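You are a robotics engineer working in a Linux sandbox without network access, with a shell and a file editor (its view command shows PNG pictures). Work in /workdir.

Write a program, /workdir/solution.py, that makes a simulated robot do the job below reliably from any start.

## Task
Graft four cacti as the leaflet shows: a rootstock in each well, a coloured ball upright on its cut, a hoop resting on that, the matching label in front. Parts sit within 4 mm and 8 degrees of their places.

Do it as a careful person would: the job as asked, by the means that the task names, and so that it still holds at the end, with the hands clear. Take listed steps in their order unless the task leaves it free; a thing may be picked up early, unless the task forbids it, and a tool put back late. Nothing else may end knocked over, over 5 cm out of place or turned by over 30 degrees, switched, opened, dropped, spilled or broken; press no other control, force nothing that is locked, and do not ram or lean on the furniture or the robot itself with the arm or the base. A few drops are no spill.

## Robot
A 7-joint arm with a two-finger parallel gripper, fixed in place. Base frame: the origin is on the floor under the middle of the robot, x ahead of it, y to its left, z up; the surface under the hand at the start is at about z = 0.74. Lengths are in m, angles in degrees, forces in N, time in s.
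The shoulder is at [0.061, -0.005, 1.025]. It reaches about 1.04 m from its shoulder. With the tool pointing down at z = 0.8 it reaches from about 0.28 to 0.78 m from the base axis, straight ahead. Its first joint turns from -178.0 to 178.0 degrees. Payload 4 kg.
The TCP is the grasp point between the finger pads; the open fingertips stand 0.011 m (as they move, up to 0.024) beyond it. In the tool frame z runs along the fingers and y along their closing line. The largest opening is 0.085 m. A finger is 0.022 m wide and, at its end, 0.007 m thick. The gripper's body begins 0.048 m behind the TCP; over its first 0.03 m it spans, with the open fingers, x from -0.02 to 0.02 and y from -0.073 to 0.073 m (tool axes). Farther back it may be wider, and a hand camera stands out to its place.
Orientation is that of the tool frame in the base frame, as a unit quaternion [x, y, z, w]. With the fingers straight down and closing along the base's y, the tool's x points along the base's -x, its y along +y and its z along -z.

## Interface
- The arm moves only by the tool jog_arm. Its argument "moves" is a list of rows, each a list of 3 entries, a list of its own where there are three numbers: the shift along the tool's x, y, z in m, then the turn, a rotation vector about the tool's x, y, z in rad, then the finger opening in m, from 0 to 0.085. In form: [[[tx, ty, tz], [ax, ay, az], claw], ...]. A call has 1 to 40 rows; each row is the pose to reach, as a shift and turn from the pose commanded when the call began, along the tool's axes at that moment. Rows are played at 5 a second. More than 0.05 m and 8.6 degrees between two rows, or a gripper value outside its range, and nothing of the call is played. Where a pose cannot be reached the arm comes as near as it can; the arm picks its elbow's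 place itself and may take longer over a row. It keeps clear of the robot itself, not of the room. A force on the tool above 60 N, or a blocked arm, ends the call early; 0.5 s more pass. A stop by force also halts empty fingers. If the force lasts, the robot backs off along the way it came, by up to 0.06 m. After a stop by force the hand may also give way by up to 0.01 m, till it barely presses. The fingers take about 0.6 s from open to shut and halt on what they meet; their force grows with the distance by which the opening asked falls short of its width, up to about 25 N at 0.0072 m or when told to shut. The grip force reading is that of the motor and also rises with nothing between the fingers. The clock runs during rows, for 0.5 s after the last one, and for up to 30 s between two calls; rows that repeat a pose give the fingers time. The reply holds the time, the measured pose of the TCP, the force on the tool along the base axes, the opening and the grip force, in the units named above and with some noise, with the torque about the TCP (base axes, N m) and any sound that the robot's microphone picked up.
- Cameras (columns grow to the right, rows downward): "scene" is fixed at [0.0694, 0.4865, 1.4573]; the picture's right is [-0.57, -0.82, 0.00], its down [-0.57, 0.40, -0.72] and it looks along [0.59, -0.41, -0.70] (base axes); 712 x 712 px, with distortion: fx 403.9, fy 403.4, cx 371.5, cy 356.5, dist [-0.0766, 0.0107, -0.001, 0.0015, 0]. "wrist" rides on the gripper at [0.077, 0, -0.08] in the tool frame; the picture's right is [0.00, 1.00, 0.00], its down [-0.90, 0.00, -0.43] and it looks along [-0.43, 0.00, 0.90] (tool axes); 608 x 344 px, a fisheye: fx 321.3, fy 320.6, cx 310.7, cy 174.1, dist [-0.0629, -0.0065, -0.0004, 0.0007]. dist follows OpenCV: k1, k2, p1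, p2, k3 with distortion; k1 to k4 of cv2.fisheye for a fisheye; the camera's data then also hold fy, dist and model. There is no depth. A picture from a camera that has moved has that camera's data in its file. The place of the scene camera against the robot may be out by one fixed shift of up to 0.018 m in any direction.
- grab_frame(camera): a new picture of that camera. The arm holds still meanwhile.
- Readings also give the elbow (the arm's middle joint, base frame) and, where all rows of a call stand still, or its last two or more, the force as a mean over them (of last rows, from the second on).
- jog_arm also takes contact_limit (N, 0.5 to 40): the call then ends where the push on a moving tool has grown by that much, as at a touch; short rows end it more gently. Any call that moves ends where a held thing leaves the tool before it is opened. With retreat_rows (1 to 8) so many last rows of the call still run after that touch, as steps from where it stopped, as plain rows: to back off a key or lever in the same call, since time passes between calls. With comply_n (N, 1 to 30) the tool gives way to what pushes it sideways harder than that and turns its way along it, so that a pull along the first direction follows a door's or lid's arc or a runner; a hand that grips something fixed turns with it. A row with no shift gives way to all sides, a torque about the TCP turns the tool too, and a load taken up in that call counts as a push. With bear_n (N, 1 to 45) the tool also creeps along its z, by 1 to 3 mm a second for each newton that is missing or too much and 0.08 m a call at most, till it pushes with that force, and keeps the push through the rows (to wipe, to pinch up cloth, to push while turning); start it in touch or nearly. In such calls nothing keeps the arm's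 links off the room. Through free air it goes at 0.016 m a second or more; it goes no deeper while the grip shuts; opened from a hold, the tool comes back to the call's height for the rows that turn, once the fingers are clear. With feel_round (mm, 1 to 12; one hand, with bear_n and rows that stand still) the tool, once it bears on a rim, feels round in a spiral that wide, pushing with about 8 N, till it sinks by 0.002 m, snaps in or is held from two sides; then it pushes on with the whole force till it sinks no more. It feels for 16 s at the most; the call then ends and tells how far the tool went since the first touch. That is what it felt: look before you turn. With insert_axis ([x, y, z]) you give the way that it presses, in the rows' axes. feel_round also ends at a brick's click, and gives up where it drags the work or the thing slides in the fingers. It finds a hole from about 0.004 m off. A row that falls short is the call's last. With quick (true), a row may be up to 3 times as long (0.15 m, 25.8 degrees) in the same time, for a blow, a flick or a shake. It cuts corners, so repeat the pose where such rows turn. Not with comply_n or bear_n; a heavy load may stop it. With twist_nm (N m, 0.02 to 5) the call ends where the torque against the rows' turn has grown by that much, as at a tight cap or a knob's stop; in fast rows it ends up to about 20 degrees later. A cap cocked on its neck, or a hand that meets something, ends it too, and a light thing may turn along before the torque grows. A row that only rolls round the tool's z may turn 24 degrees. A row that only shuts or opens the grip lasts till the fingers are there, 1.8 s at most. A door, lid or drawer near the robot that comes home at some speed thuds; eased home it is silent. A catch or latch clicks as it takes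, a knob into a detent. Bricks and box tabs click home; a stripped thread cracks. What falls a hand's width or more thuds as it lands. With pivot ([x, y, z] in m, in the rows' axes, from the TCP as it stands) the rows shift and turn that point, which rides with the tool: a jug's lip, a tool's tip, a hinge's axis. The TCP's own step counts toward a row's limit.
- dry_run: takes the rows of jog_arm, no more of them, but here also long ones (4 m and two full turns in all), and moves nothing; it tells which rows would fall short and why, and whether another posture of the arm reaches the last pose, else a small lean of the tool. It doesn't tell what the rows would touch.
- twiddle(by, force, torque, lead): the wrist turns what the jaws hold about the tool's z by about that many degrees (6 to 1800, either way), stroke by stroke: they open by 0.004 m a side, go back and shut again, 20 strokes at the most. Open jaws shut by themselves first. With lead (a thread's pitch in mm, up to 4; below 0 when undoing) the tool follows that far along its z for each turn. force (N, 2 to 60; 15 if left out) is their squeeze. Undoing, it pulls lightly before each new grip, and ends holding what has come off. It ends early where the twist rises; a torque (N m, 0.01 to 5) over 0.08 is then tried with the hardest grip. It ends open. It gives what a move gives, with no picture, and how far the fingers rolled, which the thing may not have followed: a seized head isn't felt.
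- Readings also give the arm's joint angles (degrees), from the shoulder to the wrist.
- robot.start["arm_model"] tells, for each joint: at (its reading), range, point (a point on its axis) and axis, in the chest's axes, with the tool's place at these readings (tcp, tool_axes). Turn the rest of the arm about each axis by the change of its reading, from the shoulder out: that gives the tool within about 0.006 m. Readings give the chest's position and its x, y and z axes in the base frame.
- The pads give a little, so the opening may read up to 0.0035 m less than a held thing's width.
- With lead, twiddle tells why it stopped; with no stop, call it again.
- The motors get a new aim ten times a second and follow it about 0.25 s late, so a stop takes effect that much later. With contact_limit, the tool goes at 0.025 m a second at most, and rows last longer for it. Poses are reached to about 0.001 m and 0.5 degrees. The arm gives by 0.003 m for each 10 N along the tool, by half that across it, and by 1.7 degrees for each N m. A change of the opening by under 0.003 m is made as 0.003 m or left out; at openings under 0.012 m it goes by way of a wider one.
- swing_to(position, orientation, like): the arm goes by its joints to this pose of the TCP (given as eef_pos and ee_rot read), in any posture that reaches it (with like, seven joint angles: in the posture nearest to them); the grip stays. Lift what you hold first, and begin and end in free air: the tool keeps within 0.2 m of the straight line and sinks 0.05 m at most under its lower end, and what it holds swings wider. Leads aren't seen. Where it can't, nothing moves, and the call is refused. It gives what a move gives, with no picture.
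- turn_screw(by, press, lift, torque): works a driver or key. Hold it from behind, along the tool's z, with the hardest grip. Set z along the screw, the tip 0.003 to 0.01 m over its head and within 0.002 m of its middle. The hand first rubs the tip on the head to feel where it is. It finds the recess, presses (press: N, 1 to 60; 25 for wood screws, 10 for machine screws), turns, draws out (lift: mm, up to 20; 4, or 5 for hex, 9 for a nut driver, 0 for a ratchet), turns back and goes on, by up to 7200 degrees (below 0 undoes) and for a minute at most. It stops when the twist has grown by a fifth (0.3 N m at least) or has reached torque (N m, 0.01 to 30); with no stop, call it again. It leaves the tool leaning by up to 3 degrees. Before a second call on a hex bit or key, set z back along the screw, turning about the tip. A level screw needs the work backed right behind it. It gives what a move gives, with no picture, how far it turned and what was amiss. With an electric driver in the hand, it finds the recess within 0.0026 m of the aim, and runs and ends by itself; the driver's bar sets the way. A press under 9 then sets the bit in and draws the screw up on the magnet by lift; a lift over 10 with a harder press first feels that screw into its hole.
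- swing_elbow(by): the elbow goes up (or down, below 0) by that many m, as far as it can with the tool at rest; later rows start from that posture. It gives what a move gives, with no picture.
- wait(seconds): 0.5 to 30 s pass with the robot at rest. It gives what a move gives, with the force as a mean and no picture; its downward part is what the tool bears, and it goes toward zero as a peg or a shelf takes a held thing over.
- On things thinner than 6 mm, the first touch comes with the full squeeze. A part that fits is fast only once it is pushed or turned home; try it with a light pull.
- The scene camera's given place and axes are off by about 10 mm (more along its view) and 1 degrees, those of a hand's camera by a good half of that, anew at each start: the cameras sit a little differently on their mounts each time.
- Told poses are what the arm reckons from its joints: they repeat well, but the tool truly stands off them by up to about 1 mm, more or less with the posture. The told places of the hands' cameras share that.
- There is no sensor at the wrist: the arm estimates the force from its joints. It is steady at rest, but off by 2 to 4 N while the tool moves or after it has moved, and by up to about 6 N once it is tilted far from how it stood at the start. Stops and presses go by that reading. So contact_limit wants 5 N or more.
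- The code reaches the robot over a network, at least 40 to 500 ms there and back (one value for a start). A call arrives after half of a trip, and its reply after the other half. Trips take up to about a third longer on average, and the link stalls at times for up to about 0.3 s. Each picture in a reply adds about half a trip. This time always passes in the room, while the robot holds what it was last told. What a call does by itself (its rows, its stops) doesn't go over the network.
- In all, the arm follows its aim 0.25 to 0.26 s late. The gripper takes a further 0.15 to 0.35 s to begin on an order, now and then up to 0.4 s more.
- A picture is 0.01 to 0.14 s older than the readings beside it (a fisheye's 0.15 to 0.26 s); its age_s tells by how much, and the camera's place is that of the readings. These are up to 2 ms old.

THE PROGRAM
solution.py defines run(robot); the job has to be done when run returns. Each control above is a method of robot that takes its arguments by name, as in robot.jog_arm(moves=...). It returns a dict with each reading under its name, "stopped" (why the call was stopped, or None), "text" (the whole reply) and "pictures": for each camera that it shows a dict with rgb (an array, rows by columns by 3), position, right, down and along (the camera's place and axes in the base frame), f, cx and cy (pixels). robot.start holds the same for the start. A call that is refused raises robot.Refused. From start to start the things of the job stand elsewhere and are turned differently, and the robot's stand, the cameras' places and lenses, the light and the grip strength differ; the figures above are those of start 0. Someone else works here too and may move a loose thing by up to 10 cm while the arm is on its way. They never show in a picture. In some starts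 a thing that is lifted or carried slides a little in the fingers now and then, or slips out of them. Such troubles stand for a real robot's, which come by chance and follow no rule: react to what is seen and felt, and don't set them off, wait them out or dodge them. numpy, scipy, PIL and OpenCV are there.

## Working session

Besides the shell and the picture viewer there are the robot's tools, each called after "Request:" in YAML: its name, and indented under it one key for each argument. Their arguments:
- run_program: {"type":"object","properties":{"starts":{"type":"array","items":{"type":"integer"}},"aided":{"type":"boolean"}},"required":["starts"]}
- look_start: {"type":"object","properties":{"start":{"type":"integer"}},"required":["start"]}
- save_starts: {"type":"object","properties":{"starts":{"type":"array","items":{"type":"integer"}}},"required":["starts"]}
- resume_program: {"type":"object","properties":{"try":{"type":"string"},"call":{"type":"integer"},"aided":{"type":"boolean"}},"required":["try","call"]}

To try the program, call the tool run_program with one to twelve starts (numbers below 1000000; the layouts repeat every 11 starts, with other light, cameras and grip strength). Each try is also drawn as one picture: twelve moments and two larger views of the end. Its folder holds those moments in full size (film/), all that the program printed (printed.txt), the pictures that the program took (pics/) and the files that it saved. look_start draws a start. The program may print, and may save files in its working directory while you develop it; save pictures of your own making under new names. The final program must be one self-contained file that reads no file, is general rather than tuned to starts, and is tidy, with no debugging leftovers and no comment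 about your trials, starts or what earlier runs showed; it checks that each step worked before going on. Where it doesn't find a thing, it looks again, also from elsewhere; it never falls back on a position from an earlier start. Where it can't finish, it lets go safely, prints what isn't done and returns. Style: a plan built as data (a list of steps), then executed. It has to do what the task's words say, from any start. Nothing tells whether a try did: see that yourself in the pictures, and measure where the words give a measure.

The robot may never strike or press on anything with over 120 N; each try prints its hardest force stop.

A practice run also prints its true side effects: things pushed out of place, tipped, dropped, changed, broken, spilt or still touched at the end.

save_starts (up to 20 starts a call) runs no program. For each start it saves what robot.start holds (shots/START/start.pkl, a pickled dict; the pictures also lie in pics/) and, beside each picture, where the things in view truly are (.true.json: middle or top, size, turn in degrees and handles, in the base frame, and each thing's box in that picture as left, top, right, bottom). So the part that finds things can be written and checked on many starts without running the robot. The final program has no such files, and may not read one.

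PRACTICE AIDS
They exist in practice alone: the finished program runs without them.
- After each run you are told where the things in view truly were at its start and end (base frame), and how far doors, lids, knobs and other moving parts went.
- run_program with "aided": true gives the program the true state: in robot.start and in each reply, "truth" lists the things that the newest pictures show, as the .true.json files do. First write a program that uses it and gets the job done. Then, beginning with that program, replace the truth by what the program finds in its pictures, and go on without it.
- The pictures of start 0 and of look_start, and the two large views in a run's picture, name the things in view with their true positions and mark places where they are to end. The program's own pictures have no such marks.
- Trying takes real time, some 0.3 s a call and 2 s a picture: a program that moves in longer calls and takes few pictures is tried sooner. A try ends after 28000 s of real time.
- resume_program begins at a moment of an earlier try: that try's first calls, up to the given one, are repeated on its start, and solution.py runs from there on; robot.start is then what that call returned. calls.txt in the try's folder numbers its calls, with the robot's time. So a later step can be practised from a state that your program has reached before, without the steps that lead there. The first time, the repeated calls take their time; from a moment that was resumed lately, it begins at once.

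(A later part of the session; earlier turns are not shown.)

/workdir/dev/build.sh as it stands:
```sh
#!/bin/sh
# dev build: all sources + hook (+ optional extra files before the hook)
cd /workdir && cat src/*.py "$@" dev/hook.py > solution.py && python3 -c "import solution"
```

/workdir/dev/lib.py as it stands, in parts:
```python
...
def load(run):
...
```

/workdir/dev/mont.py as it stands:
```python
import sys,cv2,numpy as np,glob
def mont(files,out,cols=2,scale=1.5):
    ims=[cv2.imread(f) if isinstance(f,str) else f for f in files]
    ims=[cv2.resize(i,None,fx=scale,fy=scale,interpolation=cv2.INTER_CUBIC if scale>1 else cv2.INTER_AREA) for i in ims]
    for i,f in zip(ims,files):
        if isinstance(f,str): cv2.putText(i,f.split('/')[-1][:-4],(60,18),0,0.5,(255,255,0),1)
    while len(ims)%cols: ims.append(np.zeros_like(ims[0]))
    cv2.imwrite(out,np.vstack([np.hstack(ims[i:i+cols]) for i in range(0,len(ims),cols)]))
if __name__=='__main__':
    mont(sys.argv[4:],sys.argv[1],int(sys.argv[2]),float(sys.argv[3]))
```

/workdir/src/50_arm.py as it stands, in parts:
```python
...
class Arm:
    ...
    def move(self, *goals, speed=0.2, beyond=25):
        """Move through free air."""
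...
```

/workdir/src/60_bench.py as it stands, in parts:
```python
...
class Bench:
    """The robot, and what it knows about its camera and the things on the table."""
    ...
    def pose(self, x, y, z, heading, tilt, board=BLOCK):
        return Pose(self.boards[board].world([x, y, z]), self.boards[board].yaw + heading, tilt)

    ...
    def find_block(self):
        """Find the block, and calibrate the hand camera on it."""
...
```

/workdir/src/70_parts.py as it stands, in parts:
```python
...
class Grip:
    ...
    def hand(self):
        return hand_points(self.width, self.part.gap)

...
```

```bash
cd /workdir && python3 dev/sum.py 017; grep -n "miss \|relocate\|TROUBLE\|Error" runs/017_start119/out.txt | tail -30; cat dev/fake.py dev/plan.py dev/lib.py
```

```text
017_start100 | r2@67 it is no longer there | r2@104 ex:rootstock none | r2@119 ex:rootstock none | r2@144 ex:rootstock none | r2@158 ex:rootstock none | r2@174 ex:rootstock none | r2@191 ex:rootstock none | r2@277 ex:rootstock none | r2@294 ex:rootstock none | r2@315 ex:rootstock none | r2@331 ex:rootstock none | r2@348 ex:rootstock none | r1@356 it is not found standing | r1@364 it is not found standing | r1@372 it is not found standing | r1@380 it is not found standing | r1@388 it is not found standing | r1@396 it is not found standing | r1@404 it is not found standing | r1@412 it is not found standing | b2@426 a pose is out of reach | b2@468 ex:ball l173/0 e1 | no way yellow ball  | b2@513 ex:ball l161/89 e2 | no way yellow ball  | b2@558 ex:ball l143/52 e1 | b3@558 no way yellow ball  | b3@562 a pose is out of reach | b3@607 ex:ball l133/110 e1 | no way yellow ball  | ...
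017_start119 | b1@113 DROP | tumbled | b1@153 ex:ball l74/70 e1 | b1@198 ex:ball l3/0 e1 | b1@208 a pose is out of reach | a pose is out of reach | a pose is out of reach | a pose is out of reach | a pose is out of reach | a pose is out of reach | [call 232] None stopped in row 6: the arm wa | a pose is out of reach | a pose is out of reach | a pose is out of reach | a pose is out of reach | b2@256 DROP | tumbled | b2@297 ex:ball l168/180 e2 | no way yellow ball  | b2@342 ex:ball l92/89 e1 | b2@388 ex:ball l1/0 e0 | b3@395 DROP | tumbled | b3@439 ex:ball l163/180 e1 | no way pink ball  | b3@453 a pose is out of reach | row 1 steps farther than a row can; nothing  | raise Refused(got["refused"]) | raise Refused(got["refused"]) | 
017_start139 | b1@119 DROP | tumbled | b1@159 ex:ball l3/0 e1 | b2@187 DROP | tumbled | b2@228 ex:ball l71/70 e1 | b2@274 ex:ball l1/0 e1 | b3@302 DROP | tumbled | b3@343 ex:ball l50/52 e1 | b3@389 ex:ball l5/0 e1 | b4@417 DROP | tumbled | b4@457 ex:ball l103/102 e1 | b4@503 ex:ball l178/0 e1 | no way orange ball  | b4@549 ex:ball l90/89 e1 | b4@595 ex:ball l0/0 e1 | 
184:  TROUBLE a pose is out of reach
185:  miss [-0.004 -0.003 -0.021] [-2.508  1.057 -4.675] P(0.5383 -0.0425 0.9500 h-10.5 t22.0) (np.float64(0.4221344298002663), np.float64(30.567484854832237), np.float64(-11.202969889925694)) [166.5, -14.0, 175.4, 109.4, -1.5, 35.9, -175.1]
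186:  TROUBLE a pose is out of reach
187:  miss [-0.004 -0.005 -0.058] [-2.192  0.801 -4.735] P(0.5383 -0.0425 0.9500 h-10.5 t22.0) (np.float64(0.4221344298002663), np.float64(30.567484854832237), np.float64(-11.202969889925694)) [164.4, -9.6, 173.4, 108.3, -0.9, 41.0, -175.5]
188:  TROUBLE a pose is out of reach
189:  miss [-0.003 -0.007 -0.093] [-2.002  0.666 -4.298] P(0.5383 -0.0425 0.9500 h-10.5 t22.0) (np.float64(0.4221344298002663), np.float64(30.567484854832237), np.float64(-11.202969889925694)) [162.0, -5.7, 171.1, 106.4, -0.9, 46.7, -176.0]
190:  TROUBLE a pose is out of reach
191:  miss [-0.002 -0.007 -0.132] [-1.646  0.88  -4.375] P(0.5383 -0.0425 0.9500 h-10.5 t22.0) (np.float64(0.4221344298002663), np.float64(30.567484854832237), np.float64(-11.202969889925694)) [159.5, -2.1, 168.7, 103.4, -1.0, 53.5, -176.1]
192:  TROUBLE a pose is out of reach
193:  miss [ 0.    -0.002 -0.001] [-3.01  -0.336 -1.161] P(0.5383 -0.0425 0.9500 h-10.5 t22.0) (np.float64(0.4221344298002663), np.float64(30.567484854832237), np.float64(-11.202969889925694)) [167.1, -15.5, 176.5, 112.6, -3.4, 29.6, -176.5]
194:  TROUBLE a pose is out of reach
196:  miss [ 0.    -0.004 -0.012] [-3.093 -0.587 -2.075] P(0.5383 -0.0425 0.9500 h-10.5 t22.0) (np.float64(0.4221344298002663), np.float64(30.567484854832237), np.float64(-11.202969889925694)) [166.0, -14.1, 175.8, 112.5, -3.7, 31.0, -175.0]
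197:  TROUBLE a pose is out of reach
198:  miss [ 0.001 -0.008 -0.05 ] [-2.268 -1.03  -3.049] P(0.5383 -0.0425 0.9500 h-10.5 t22.0) (np.float64(0.4221344298002663), np.float64(30.567484854832237), np.float64(-11.202969889925694)) [164.5, -9.1, 174.2, 111.5, -2.0, 36.5, -175.7]
199:  TROUBLE a pose is out of reach
200:  miss [ 0.    -0.002  0.023] [-0.724  0.342 -0.254] P(0.5001 -0.0445 1.0370 h-6.8 t23.1) (np.float64(0.4373932424664226), np.float64(43.99536202487845), np.float64(-1.9325303051517633)) [163.3, -6.7, 173.3, 110.1, -1.9, 40.6, -175.1]
201:  miss [ 0.002 -0.01  -0.063] [-2.124 -0.702 -3.669] P(0.5383 -0.0425 0.9500 h-10.5 t22.0) (np.float64(0.4221344298002663), np.float64(30.567484854832237), np.float64(-11.202969889925694)) [163.1, -7.7, 172.9, 110.7, -1.7, 39.1, -175.2]
202:  TROUBLE a pose is out of reach
203:  miss [ 0.003 -0.012 -0.108] [-1.361 -0.777 -3.933] P(0.5383 -0.0425 0.9500 h-10.5 t22.0) (np.float64(0.4221344298002663), np.float64(30.567484854832237), np.float64(-11.202969889925694)) [161.2, -2.7, 171.1, 108.0, -1.2, 46.7, -175.6]
204:  TROUBLE a pose is out of reach
214:  relocate yellow ball F(0.5492 0.1179 0.7510 y0.0 l0.0) P(0.5492 0.1179 0.7657 h90.0 t0.0) 0.03 0.0121 P(0.5918 -0.0829 0.8657 h79.5 t0.0) (1,)
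223:  TROUBLE tumbled
248:  relocate yellow ball F(0.4323 -0.1299 0.7561 y150.5 l168.1) P(0.4215 -0.1403 0.7666 h223.9 t-55.0) 0.03 0.0444 P(0.3966 -0.0977 0.7713 h82.6 t26.6) ()
277:  relocate yellow ball F(0.4004 -0.0899 0.7550 y170.0 l92.4) P(0.4020 -0.0783 0.7691 h261.9 t40.0) 0.03 0.0191 P(0.4021 -0.0737 0.7622 h72.4 t-52.4) ()
306:  relocate pink ball F(0.6960 0.3314 0.7510 y0.0 l0.0) P(0.6938 0.3333 0.7673 h140.0 t-10.0) 0.03 0.0122 P(0.5775 -0.1587 0.8673 h444.5 t-10.0) (2,)
315:  TROUBLE tumbled
340:  relocate pink ball F(0.4498 -0.0266 0.7557 y-121.0 l163.2) P(0.4435 -0.0222 0.7723 h325.3 t25.0) 0.03 0.049 P(0.3524 -0.2976 0.7667 h236.8 t-50.2) ()
347:  miss [0.    0.042 0.001] [   0.091   -0.266 -108.262] P(0.5128 -0.1801 0.9500 h-10.5 t22.0) (np.float64(0.4301604967510265), np.float64(31.883415781251852), np.float64(22.374353668116985)) [25.7, 78.4, 124.8, 113.1, 92.6, -112.6, -175.0]
348:  TROUBLE a pose is out of reach
349:  TROUBLE row 1 steps farther than a row can; nothing moved
# offline planning bench with a perfect fake robot
LAY=pickle.load(open('/workdir/dev/layouts.pkl','rb'))
class FakeRobot:
    Refused=RuntimeError
    def __init__(s,start): s.start=start
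def kind_of(t):
    n=t['name']; c=n.split()[0]
    return Rootstock() if 'root' in n else Hoop() if 'hoop' in n else Ball(c) if 'ball' in n else Label(c)
def fake_bench(s,done=0):
    p,yaw,T,start=LAY[s]; b=Bench(FakeRobot(start)); b.boards[BLOCK]=Frame.upright(*p[:2],yaw); b.boards[RACK]=b.block.nudged([.0048,-.335,0,0,0,0])
    for t in T:
        k=kind_of(t); z={Rootstock:.785,Ball:.751,Hoop:.874,Label:.802}[type(k)]
        b.loose.append(Thing(k,Frame.upright(*t['centre'][:2],yaw,z)))
    for st in PLAN[:done]:
        t=min((t for t in b.loose if t.kind==st.part),key=lambda t:apart(t.frame.place,b.block.place)); b.loose.remove(t)
        b.seated[st]=Thing(st.part,st.part.seat(BLOCK,b.block,st.well))
    b.log=[]
    def move(*goals,speed=.2,beyond=25):
        fr,last=b.arm.path(b.arm.pose,goals,speed,beyond); h=b.arm.pose.heading
        for g in goals:
            g=b.arm.wound(g,h,beyond); b.log.append((b.arm.posture(g),g.heading-h)); h=g.heading
        b.arm.pose=last
    b.arm.move=move
    return b
def pick(b,thing,grip): b.arm.pose=b.arm.wound(grip.pose,0); b.arm.load=grip; b.grip=grip; b.log=[]
def deliver(b,berth):
    arm,part,held=b.arm,b.arm.load.part,b.arm.load.held; b.berth=berth
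    start,end=(pose.frame.carrying(held).within(b.block) for pose in (arm.pose,berth.pose))
    b.carry(berth.pose.shifted(part.hover*UP),part.corners(start,end))
NOTES=[]
def note(*a): NOTES.append(a)
exec(open('/workdir/dev/lib.py').read()); exec(open('/workdir/dev/fake.py').read())
import time
for s in range(11):
    b=fake_bench(s); out=[]; t0=time.time()
    for st in PLAN:
        try:
            advance(b,st); P=np.array([l[0] for l in b.log]); 
            w=('!near%.2f'%P[:,0].min() if P[:,0].min()<.27 else '')+('!far%.3f'%P[:,0].max() if P[:,0].max()>.722 else '')+('!spin' if max(abs(l[1]) for l in b.log)>200 else '')
            out.append('t%d/%d%s'%(b.grip.pose.tilt,[n for n in NOTES if 'carry' in n[0]][-1][1]*1000,w))
        except Trouble as e: out.append('FAIL')
        b.seated[st]=Thing(st.part,st.part.seat(BLOCK,b.block,st.well))
    print(s,*out,'%.0fs'%(time.time()-t0))
import glob,pickle,sys,os,json
import numpy as np, cv2
sys.path.insert(0,'/workdir/dev')
from mont import mont
np.set_printoptions(precision=4,suppress=True,linewidth=200)
def note(*a):
    if VERB[0]: print(*a)
VERB=[True]
def truly(*a): return ""
for f in sorted(glob.glob('/workdir/src/*.py')):
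    exec(compile(open(f).read(),f,'exec'),globals())
Frame.__repr__ = lambda s: 'F(%.4f %.4f %.4f y%.1f l%.1f)' % (*s.place, s.yaw, s.lean)
Pose.__repr__ = lambda s: 'P(%.4f %.4f %.4f h%.1f t%.1f)' % (*s.place, s.heading, s.tilt)
def load(run):
    out=[]
    with open('/workdir/runs/%s/log.pkl'%run,'rb') as f:
        while True:
            try: n,kw,r=pickle.load(f)
            except EOFError: break
            for c,p in r.get('pictures',{}).items():
                p['rgb']=cv2.imdecode(np.frombuffer(p['rgb'],np.uint8),1)
            out.append((n,kw,r))
    return out
def pics(run):
    L=load(run); out=[]; last=L[0][2]
    for i,(n,kw,r) in enumerate(L):
        if 'eef_pos' in r: last=r
        if n=='grab_frame' and 'wrist' in r['pictures']:
            out.append(dict(i=i,pic=r['pictures']['wrist'],reading=last,truth=r.get('truth')))
    return L,out
def bgr(rgb): return np.clip(rgb,0,255).astype(np.uint8)[...,::-1].copy()
def draw(im,view,frame,shape,col=(0,255,0),k=1):
    for s in shape.solids:
        p,n=silhouette(view,frame,s)
        for q in (view.project(frame.world(p))+.5)*k-.5: cv2.circle(im,tuple(np.round(q).astype(int)),0 if k<2 else 1,col,-1)
def recal(P):
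    v0=VERB[0]; VERB[0]=False
    V=[View(p['pic']) for p in P[:7]]
    b=spot_block(V[0]); b=refine_board(V[0],BLOCK,b,0.015,6); m,b=calibrate(V,b); VERB[0]=v0
    return m,b,white_balance(V,b)
def hand(p): return Frame(np.array(p['reading']['eef_pos']),Rotation.from_quat(p['reading']['ee_rot']).as_matrix())
def nearest(p,key,at):
    T=[t for t in p['truth'] if key in t['name']]
    return min(T,key=lambda t:np.linalg.norm((np.array(t['centre'])-at)[:2])) if T else None
def boards(b): return [Thing(BLOCK,b),Thing(RACK,b.nudged([.005,-.335,0,0,0,0]))]
def kind_of(t):
    n=t['name']; c=n.split()[0]
    return Rootstock() if 'root' in n else Hoop() if 'hoop' in n else Ball(c) if 'ball' in n else Label(c)
MID={'Rootstock':0,'Ball':.002,'Hoop':-.062,'Label':-.02}
OLD=['009_start0']+['010_start%d'%s for s in range(1,7)]+['011_start%d'%s for s in range(7,13)]
def show(view,part,frames,half=40,k=4,others=(),reach=0.003):
    c=view.project(frames[0].world(part.middle)); x0,y0=np.round(c-half).astype(int)
    M=np.float32([[k,0,-x0*k+(k-1)/2],[0,k,-y0*k+(k-1)/2]]); im=cv2.warpAffine(bgr(view.rgb),M,(2*half*k,2*half*k),flags=cv2.INTER_CUBIC)
    for f,col in zip(frames,[(0,255,0),(255,255,0),(255,0,255)]):
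        for s in part.shape.solids:
            p,n=silhouette(view,f,s); w=f.world(p); px=view.project(w)
            vis=~view.hidden(w+0.0005*n@view.axes[:,:2].T,[Thing(part,f),*others])
            for q in px[vis]@M[:,:2].T+M[:,2]: cv2.circle(im,tuple(np.round(q).astype(int)),1 if k>2 else 0,col,-1)
    return im
```

```bash
cd /workdir && python3 -c "
import pickle,pprint
s=pickle.load(open('shots/100/start.pkl','rb'))
pprint.pprint(s['arm_model']); print({k:v for k,v in s.items() if k not in ('arm_model','pictures','text')})"; tail -12 runs/017_start119/moves.txt
```

```text
{'at': [-33.98, 36.58, -66.97, 76.85, 33.29, 87.39, 150.24],
 'axis': [[0.0, 0.0, 1.0],
          [0.5589, 0.8293, 0.0],
          [-0.4942, 0.3331, -0.803],
          [-0.3941, 0.7375, 0.5485],
          [-0.867, -0.4964, 0.0444],
          [-0.4969, 0.8678, 0.0001],
          [-0.0009, -0.0007, 1.0]],
 'point': [[0.06, 0.0, -0.1284],
           [0.057, -0.0045, 0.0],
           [0.1574, -0.0798, 0.1689],
           [0.2589, -0.1452, 0.3414],
           [0.4371, -0.037, 0.3356],
           [0.5288, 0.0157, 0.3309],
           [0.5289, 0.016, 0.1634]],
 'range': [[-175.0, 175.0],
           [-126.0, 126.0],
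           [-175.0, 175.0],
           [2.0, 145.0],
           [-175.0, 175.0],
           [-117.0, 117.0],
           [-175.0, 175.0]],
 'slides': [False, False, False, False, False, False, False],
 'tcp': [0.529, 0.0161, 0.0214],
 'tool_axes': [[-1.0, -0.0006, -0.0009],
               [-0.0006, 1.0, 0.0007],
               [0.0009, 0.0007, -1.0]]}
{'stopped': None, 'clock': 0.0, 'eef_pos': [0.5291, 0.0161, 1.0463], 'ee_rot': [0.0, 1.0, 0.0, 0.001], 'wrist_force': [0.0, 0.0, 0.0], 'moment': [0.0, 0.0, 0.0], 'opening': 0.0852, 'grasp_force': 0.1, 'joint angles': [-34.0, 36.6, -67.0, 76.9, 33.3, 87.4, 150.2], 'elbow': [0.259, -0.1449, 1.366], 'chest position': [0.0001, 0.0, 1.0247], 'chest axes': [[1.0, 0.0, 0.0], [0.0, 1.0, 0.0], [0.0, 0.0, 1.0]]}
443 jog_arm 1117.0 [0.4438, -0.022, 0.8276] [37.5, 28.0, 35.8, 136.9, 38.7, 0.8, 99.2] [3.5, 0.4, -0.8] 0.0445 0.1  
444 jog_arm 1120.5 [0.4437, -0.0227, 0.7721] [39.8, 41.7, 40.9, 139.0, 35.5, -14.3, 98.4] [1.5, -0.9, -1.2] 0.0445 0.0  
445 jog_arm 1122.9 [0.4438, -0.0225, 0.7722] [39.9, 41.6, 40.7, 138.8, 35.3, -13.8, 98.0] [1.8, -0.8, -1.5] 0.0301 24.7  
446 jog_arm 1124.9 [0.4432, -0.0224, 0.8031] [39.2, 34.1, 39.0, 138.0, 37.9, -5.9, 97.9] [1.6, -0.7, -2.5] 0.0301 24.7  
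447 jog_arm 1130.3 [0.3531, -0.2976, 0.7796] [-58.1, 60.0, 22.9, 90.5, 127.4, -84.3, -14.2] [2.4, -1.3, 1.3] 0.0301 25.2  
448 jog_arm 1134.1 [0.3521, -0.2974, 0.767] [-58.7, 61.5, 22.5, 90.5, 126.6, -83.6, -13.2] [1.0, 0.1, 1.9] 0.0301 24.5  stopped in row 14: the force on the tool changed by as much 
449 jog_arm 1136.4 [0.3522, -0.2974, 0.767] [-58.7, 61.5, 22.5, 90.5, 126.6, -83.6, -13.2] [1.2, 0.3, 1.6] 0.0435 0.1  
450 jog_arm 1138.5 [0.3332, -0.3278, 0.7964] [-61.4, 60.1, 24.0, 85.7, 129.3, -89.1, -15.5] [3.2, 1.2, 0.4] 0.0435 0.1  
451 jog_arm 1140.8 [0.3336, -0.3257, 0.9402] [-59.9, 45.8, 26.5, 83.7, 133.3, -100.9, -25.8] [2.8, 1.1, -0.3] 0.0435 0.0  
452 jog_arm 1146.0 [0.5378, -0.0414, 0.9492] [12.0, 16.2, 19.1, 112.4, 173.5, -30.4, 0.0] [0.5, -0.5, -1.0] 0.0851 0.0  
454 jog_arm 1155.2 [0.5203, -0.138, 0.9498] [31.1, 68.6, 115.0, 112.9, 98.5, -97.9, -175.5] [0.8, -0.3, 0.7] 0.0848 0.1  
455 jog_arm 1156.7 [0.5207, -0.1388, 0.9492] [25.7, 78.4, 124.8, 113.1, 92.6, -112.6, -175.0] [1.1, -0.1, -0.5] 0.0848 0.1  
```

```bash
cd /workdir; sed -n 1,3p runs/017_start119/moves.txt; awk '$1>=185 && $1<=212' runs/017_start119/moves.txt | cut -c1-120; awk '$1>=425 && $1<=443' runs/017_start119/moves.txt | cut -c1-120
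```

```text
2 swing_to 3.5 [0.5866, -0.1018, 0.9997] [-8.0, 33.0, 5.6, 69.6, -3.1, 77.6, -156.8] [1.6, -0.9, -1.8] 0.0851 0.1  
3 jog_arm 4.9 [0.5861, -0.1039, 1.0] [-8.3, 33.0, 5.5, 69.6, -3.1, 77.7, -156.1] [1.5, -0.5, -1.8] 0.0851 0.1  
5 jog_arm 8.3 [0.5839, -0.1235, 0.8703] [-9.9, 37.3, 7.0, 88.0, -7.5, 50.3, -156.2] [1.8, -0.6, -0.2] 0.0851 0.1  
186 jog_arm 457.8 [0.5159, -0.1367, 0.9395] [136.9, -32.1, 143.0, 90.7, 20.7, 64.4, -129.3] [0.8, -0.2, -1.1] 0.0851 0.1
188 jog_arm 462.8 [0.3976, -0.0877, 0.7922] [145.8, -32.4, 158.9, 125.0, 25.6, 26.5, -169.7] [-0.3, -0.2, -0.8] 0.0851 0
190 jog_arm 465.8 [0.3976, -0.087, 0.9402] [134.0, -14.5, 146.3, 114.1, 9.8, 54.1, -155.2] [0.6, -1.7, -0.9] 0.0851 0.0 
191 jog_arm 471.1 [0.3966, -0.0876, 0.7917] [135.7, -36.0, 144.0, 125.0, 41.4, 31.7, -95.5] [2.3, -0.3, -2.3] 0.0851 0.0
193 jog_arm 474.0 [0.397, -0.0882, 0.9403] [118.0, -19.6, 123.5, 114.3, 19.8, 56.5, -76.5] [1.9, -0.6, -0.1] 0.0851 0.2 
194 jog_arm 479.3 [0.3976, -0.0881, 0.7918] [122.7, -45.8, 122.0, 125.6, 60.3, 44.2, -24.9] [0.9, -1.0, -1.8] 0.0851 0.1
196 jog_arm 482.3 [0.3974, -0.0876, 0.9405] [107.1, -33.0, 98.9, 114.8, 36.5, 64.4, -6.7] [0.5, -0.7, -1.4] 0.0851 0.0  
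197 jog_arm 487.6 [0.3974, -0.0879, 0.792] [115.8, -65.6, 98.0, 125.8, 73.9, 70.0, 50.7] [2.2, 0.5, -0.6] 0.0851 0.0  
199 jog_arm 491.5 [0.3971, -0.0879, 0.9399] [109.0, -52.6, 80.0, 114.8, 52.2, 82.6, 63.1] [0.3, -1.1, -1.2] 0.0851 0.1  
200 jog_arm 499.6 [0.3974, -0.0872, 0.8206] [135.0, -31.1, 143.9, 123.9, 32.2, 34.4, -114.4] [1.7, 0.3, 0.5] 0.044 0.1  
202 jog_arm 501.6 [0.3974, -0.0873, 0.8208] [135.0, -31.0, 143.9, 123.9, 32.2, 34.4, -114.4] [1.7, 0.3, 0.5] 0.044 0.1  
203 jog_arm 505.1 [0.3973, -0.0876, 0.7659] [143.2, -37.7, 154.4, 125.7, 39.8, 24.8, -121.0] [0.7, -1.6, -1.6] 0.044 0.0
204 jog_arm 507.6 [0.3973, -0.0875, 0.766] [143.2, -37.7, 154.4, 125.7, 39.8, 24.8, -121.0] [0.6, -1.6, -1.6] 0.0301 21.
206 jog_arm 509.9 [0.3975, -0.088, 0.779] [141.3, -36.0, 151.9, 125.4, 38.0, 27.2, -119.5] [0.1, -0.2, -1.1] 0.0301 21.1
207 jog_arm 516.2 [0.606, -0.0043, 0.8783] [153.5, -47.6, 135.1, 80.6, 34.7, 66.1, -114.4] [0.5, 0.1, -1.5] 0.0301 20.8 
209 jog_arm 518.2 [0.606, -0.0044, 0.8792] [153.4, -47.5, 134.9, 80.5, 34.8, 66.2, -114.0] [0.4, 0.0, -1.7] 0.0301 21.3 
210 jog_arm 519.7 [0.6066, -0.0037, 0.8744] [153.6, -47.9, 135.2, 80.7, 35.0, 65.7, -114.7] [1.0, -0.4, -0.6] 0.0301 20.
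211 jog_arm 523.5 [0.6072, -0.004, 0.8659] [153.7, -48.6, 135.5, 81.2, 35.5, 64.7, -115.1] [2.2, -1.8, -0.2] 0.0301 21.1
212 jog_arm 525.4 [0.607, -0.004, 0.8659] [153.6, -48.6, 135.5, 81.2, 35.5, 64.7, -115.1] [2.0, -1.8, -0.8] 0.0448 0.0  
425 jog_arm 1075.6 [0.5711, -0.0779, 0.9281] [31.0, 58.2, 81.3, 77.2, -47.3, 88.9, -87.3] [0.6, -1.2, -0.6] 0.0851 0.0  
426 jog_arm 1076.7 [0.571, -0.0783, 0.9281] [31.0, 58.2, 81.3, 77.2, -47.2, 88.9, -87.3] [0.4, -1.2, -0.4] 0.0851 0.2  
428 jog_arm 1079.1 [0.5704, -0.0781, 0.9394] [30.9, 57.3, 81.6, 76.2, -46.4, 90.0, -87.7] [0.8, -2.9, -1.2] 0.0851 0.1  
429 jog_arm 1082.8 [0.4493, -0.0255, 0.7938] [42.7, 61.2, 80.0, 118.0, -67.7, 69.0, -84.7] [2.8, -1.0, -1.1] 0.0851 0.0 
431 jog_arm 1085.8 [0.4489, -0.026, 0.9405] [49.0, 48.5, 95.0, 107.7, -48.9, 82.0, -95.7] [1.9, -1.1, -2.2] 0.0851 0.1  
432 jog_arm 1091.1 [0.4489, -0.0262, 0.7936] [33.3, 45.0, 56.6, 117.8, -53.0, 47.8, -7.9] [1.3, -0.7, -0.3] 0.0851 0.1  
434 jog_arm 1094.1 [0.4492, -0.0261, 0.9401] [45.5, 32.0, 73.7, 107.7, -33.7, 66.4, -23.0] [1.6, -0.5, -0.9] 0.0851 0.1 
435 jog_arm 1099.4 [0.4497, -0.0262, 0.7935] [21.3, 37.4, 36.1, 117.2, -36.5, 36.9, 65.8] [2.9, -1.1, -1.8] 0.0851 0.1  
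437 jog_arm 1102.3 [0.4487, -0.0263, 0.94] [31.9, 22.0, 48.5, 107.5, -19.2, 58.9, 51.5] [2.2, -1.5, -0.8] 0.0851 0.0  
438 jog_arm 1107.7 [0.4491, -0.0258, 0.793] [10.1, 34.4, 19.6, 117.2, -21.0, 31.6, 140.8] [1.9, -1.7, -0.2] 0.0851 0.2  
440 jog_arm 1111.2 [0.4496, -0.0262, 0.9404] [16.7, 18.6, 27.0, 106.8, -9.9, 56.7, 131.4] [1.1, -0.6, -1.1] 0.0851 0.1  
441 jog_arm 1115.0 [0.4437, -0.0218, 0.8274] [37.7, 28.1, 35.8, 136.8, 38.5, 1.2, 98.8] [3.0, 0.8, -0.4] 0.0445 0.1  
443 jog_arm 1117.0 [0.4438, -0.022, 0.8276] [37.5, 28.0, 35.8, 136.9, 38.7, 0.8, 99.2] [3.5, 0.4, -0.8] 0.0445 0.1  
```

```bash
cd /workdir && cat > dev/joints.py <<'E'
import sys,glob,re,numpy as np
for d in sorted(sum([glob.glob('/workdir/runs/'+a+('' if 'start' in a else '_*')) for a in sys.argv[1:]],[])):
    J=np.array([eval(re.findall(r'\[.*?\]',l)[1]) for l in open(d+'/moves.txt')])
    print(d.split('/')[-1],len(J),' '.join('J%d %4d..%4d'%(i+1,J[1:,i].min(),J[1:,i].max()) for i in range(7)))
E
python3 dev/joints.py 013 016 017
```

```text
013_start1 263 J1  -62..  18 J2   15..  70 J3  -50..  48 J4   24.. 123 J5  -51..  47 J6   24..  87 J7 -168.. 125
013_start5 368 J1  -62..  40 J2   13..  69 J3  -82..  23 J4   22.. 128 J5  -35..  68 J6   21..  98 J7 -170.. 119
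013_start7 298 J1  -38..  59 J2    8..  70 J3  -50..  69 J4   27.. 117 J5  -60..  48 J6   26..  87 J7 -171.. 166
013_start9 426 J1  -54..  54 J2   16..  72 J3  -52..  68 J4   22.. 115 J5  -52..  48 J6   27.. 100 J7 -172.. 160
016_start110 459 J1  -60..  60 J2    9..  81 J3  -49.. 101 J4   24.. 127 J5  -79..  47 J6   26..  94 J7 -173.. 175
016_start112 494 J1 -148..  27 J2    7..  81 J3  -55..  92 J4   23.. 119 J5  -72..  43 J6    7.. 103 J7 -176.. 175
016_start122 353 J1  -77..  13 J2   15..  70 J3  -89..  42 J4   25.. 123 J5  -51..  62 J6   25..  89 J7 -168.. 125
016_start137 355 J1  -60..  61 J2   -3..  81 J3  -50.. 112 J4   23.. 130 J5 -109..  47 J6   17.. 104 J7 -169.. 174
017_start100 702 J1  -71.. 176 J2  -96..  89 J3  -91.. 162 J4   21.. 129 J5  -77..  78 J6   22.. 117 J7 -176.. 161
017_start119 325 J1  -65.. 168 J2  -65..  78 J3  -52.. 176 J4   21.. 139 J5  -72.. 173 J6 -112.. 106 J7 -176.. 175
017_start139 425 J1  -44..  82 J2    7.. 101 J3  -50.. 110 J4   27.. 123 J5  -82..  47 J6   30.. 109 J7 -171.. 155
```

```bash
cd /workdir && cat > /tmp/t.py <<'E'
def run(robot):
    b=Bench(robot); b.find_block(); arm=b.arm
    def show(t): print(t, arm.reading['clock'], np.round((arm.hand.place-arm.pose.place)*1000,1), arm.reading['joint angles'], arm.reading['elbow'])
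    for x,y,z,h,t in [(-.19,0,.85,300,0),(-.19,0,.85,30,0),(-.06,.07,.95,0,22),(-.06,.07,.95,-25,22),(0,0,.95,270,19),(0,.3,.95,90,0)]:
        arm.move(b.pose(x,y,z,h,t)); show('moved')
        arm.reading=robot.swing_elbow(by=0.3); show('elbow'); print(arm.reading['text'][:200].split('\n')[0])
        arm.move(arm.pose); show('again')
E
dev/build.sh /tmp/t.py
```

```text
(no output)
```

Request:
run_program:
  starts: [119]
  aided: true

```text
start 119: the program ran to its end; ended at 98 s after 36 calls; force stops 0; side effects: none; picture: runs/018_start119/film.png
truly, at the start (base frame, m): potted rootstock middle [0.765, 0.01, 0.785], turned -131.0 degrees; red cactus ball middle [0.626, 0.108, 0.753], turned -100.0 degrees; grafting hoop middle [0.542, -0.381, 0.812], turned -10.0 degrees; red plant label middle [0.445, -0.412, 0.782], turned -100.0 degrees; potted rootstock middle [0.646, 0.195, 0.785], turned -80.0 degrees; yellow cactus ball middle [0.549, 0.118, 0.753], turned 4.0 degrees; grafting hoop middle [0.533, -0.43, 0.812], turned -10.0 degrees; yellow plant label middle [0.427, -0.51, 0.782], turned -100.0 degrees; potted rootstock middle [0.725, 0.107, 0.785], turned 52.0 degrees; pink cactus ball middle [0.695, 0.331, 0.753], turned -103.0 degrees; grafting hoop middle [0.524, -0.479, 0.812], turned -10.0 degrees; pink plant label middle [0.454, -0.363, 0.782], turned -100.0 degrees; potted rootstock middle [0.854, 0.117, 0.785], turned 62.0 degrees; orange cactus ball middle [0.448, 0.108, 0.753], turned -133.0 degrees; grafting hoop middle [0.515, -0.528, 0.812], turned -10.0 degrees; orange plant label middle [0.436, -0.461, 0.782], turned -100.0 degrees
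truly, at the end (base frame, m): potted rootstock middle [0.765, 0.01, 0.785], turned -131.0 degrees; red cactus ball middle [0.626, 0.108, 0.753], turned -100.0 degrees; grafting hoop middle [0.542, -0.381, 0.812], turned -10.0 degrees; red plant label middle [0.445, -0.412, 0.782], turned -100.0 degrees; potted rootstock middle [0.646, 0.195, 0.785], turned -80.0 degrees; yellow cactus ball middle [0.549, 0.118, 0.753], turned 4.0 degrees; grafting hoop middle [0.533, -0.43, 0.812], turned -10.0 degrees; yellow plant label middle [0.427, -0.51, 0.782], turned -100.0 degrees; potted rootstock middle [0.725, 0.107, 0.785], turned 52.0 degrees; pink cactus ball middle [0.695, 0.331, 0.753], turned -103.0 degrees; grafting hoop middle [0.524, -0.479, 0.812], turned -10.0 degrees; pink plant label middle [0.454, -0.363, 0.782], turned -100.0 degrees; potted rootstock middle [0.854, 0.117, 0.785], turned 62.0 degrees; orange cactus ball middle [0.448, 0.108, 0.753], turned -133.0 degrees; grafting hoop middle [0.515, -0.528, 0.812], turned -10.0 degrees; orange plant label middle [0.436, -0.461, 0.782], turned -100.0 degrees
moved 45.8 [ 0.5  0.2 -0.2] [-61.9, 47.5, -74.4, 119.4, 55.1, 59.4, 68.1] [0.1951, -0.2749, 1.313]
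elbow 48.7 [0.5 0.1 0.2] [-31.7, 24.7, -21.9, 120.3, 14.4, 37.4, 109.8] [0.2051, -0.096, 1.408]
clock: 48.7
again 50.0 [ 0.4  0.2 -0.1] [-31.8, 24.7, -22.0, 120.3, 14.5, 37.4, 109.8] [0.2049, -0.097, 1.4079]
moved 59.0 [-0.   0.5  0.2] [24.3, 29.8, 53.3, 122.4, -34.5, 44.0, -109.2] [0.258, 0.081, 1.387]
elbow 61.4 [-0.  -0.6  0.2] [-2.7, 22.8, 15.4, 121.5, -9.4, 36.6, -135.9] [0.2239, -0.013, 1.4121]
clock: 61.4
again 62.7 [-0.2 -0.5 -0. ] [-2.7, 22.8, 15.5, 121.6, -9.5, 36.6, -135.8] [0.2239, -0.013, 1.4121]
moved 65.2 [-0.3 -0.1 -0.1] [21.4, 17.2, 31.9, 112.4, -15.5, 31.8, -171.3] [0.1812, 0.041, 1.4262]
elbow 66.5 [-0.2 -0.  -0. ] [21.3, 17.2, 31.8, 112.4, -15.5, 31.8, -171.3] [0.1808, 0.0399, 1.426]
clock: 66.5
again 67.8 [-0.4  0.2 -0.1] [21.9, 17.0, 32.1, 112.8, -15.0, 31.1, -171.8] [0.1799, 0.0409, 1.4261]
moved 79.2 [ 0.3 -0.6  0.4] [-23.5, 22.4, -35.7, 107.3, 40.9, 44.9, 109.2] [0.2011, -0.0691, 1.415]
elbow 80.9 [ 0.2 -0.4  0.4] [-14.5, 20.1, -23.2, 107.6, 34.1, 41.9, 115.1] [0.196, -0.0411, 1.4211]
clock: 80.9
again 82.2 [ 0.2 -0.5  0.3] [-14.6, 20.2, -23.3, 107.6, 34.2, 41.9, 115.1] [0.197, -0.0421, 1.421]
moved 85.7 [0.2 0.1 0.5] [-6.0, 37.0, -6.4, 75.5, 24.0, 72.3, 72.1] [0.311, -0.0319, 1.361]
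elbow 86.9 [0.2 0.2 0.5] [-6.0, 37.0, -6.5, 75.5, 24.0, 72.3, 72.2] [0.31, -0.0319, 1.3609]
clock: 86.9
again 88.2 [ 0.3  0.2 -0.7] [-6.0, 37.0, -6.4, 75.6, 24.0, 72.1, 72.1] [0.3109, -0.032, 1.3609]
moved 94.7 [ 0.8 -0.4 -0.2] [27.9, 46.0, 26.5, 57.7, -19.1, 80.2, -106.0] [0.3322, 0.1369, 1.3149]
elbow 96.3 [ 0.7 -0.3 -0.5] [24.3, 45.2, 18.1, 57.4, -13.1, 79.2, -109.4] [0.3359, 0.118, 1.32]
clock: 96.3
again 97.6 [ 0.6 -0.2 -0.5] [24.3, 45.2, 18.2, 57.4, -13.2, 79.2, -109.4] [0.3359, 0.118, 1.32]
```

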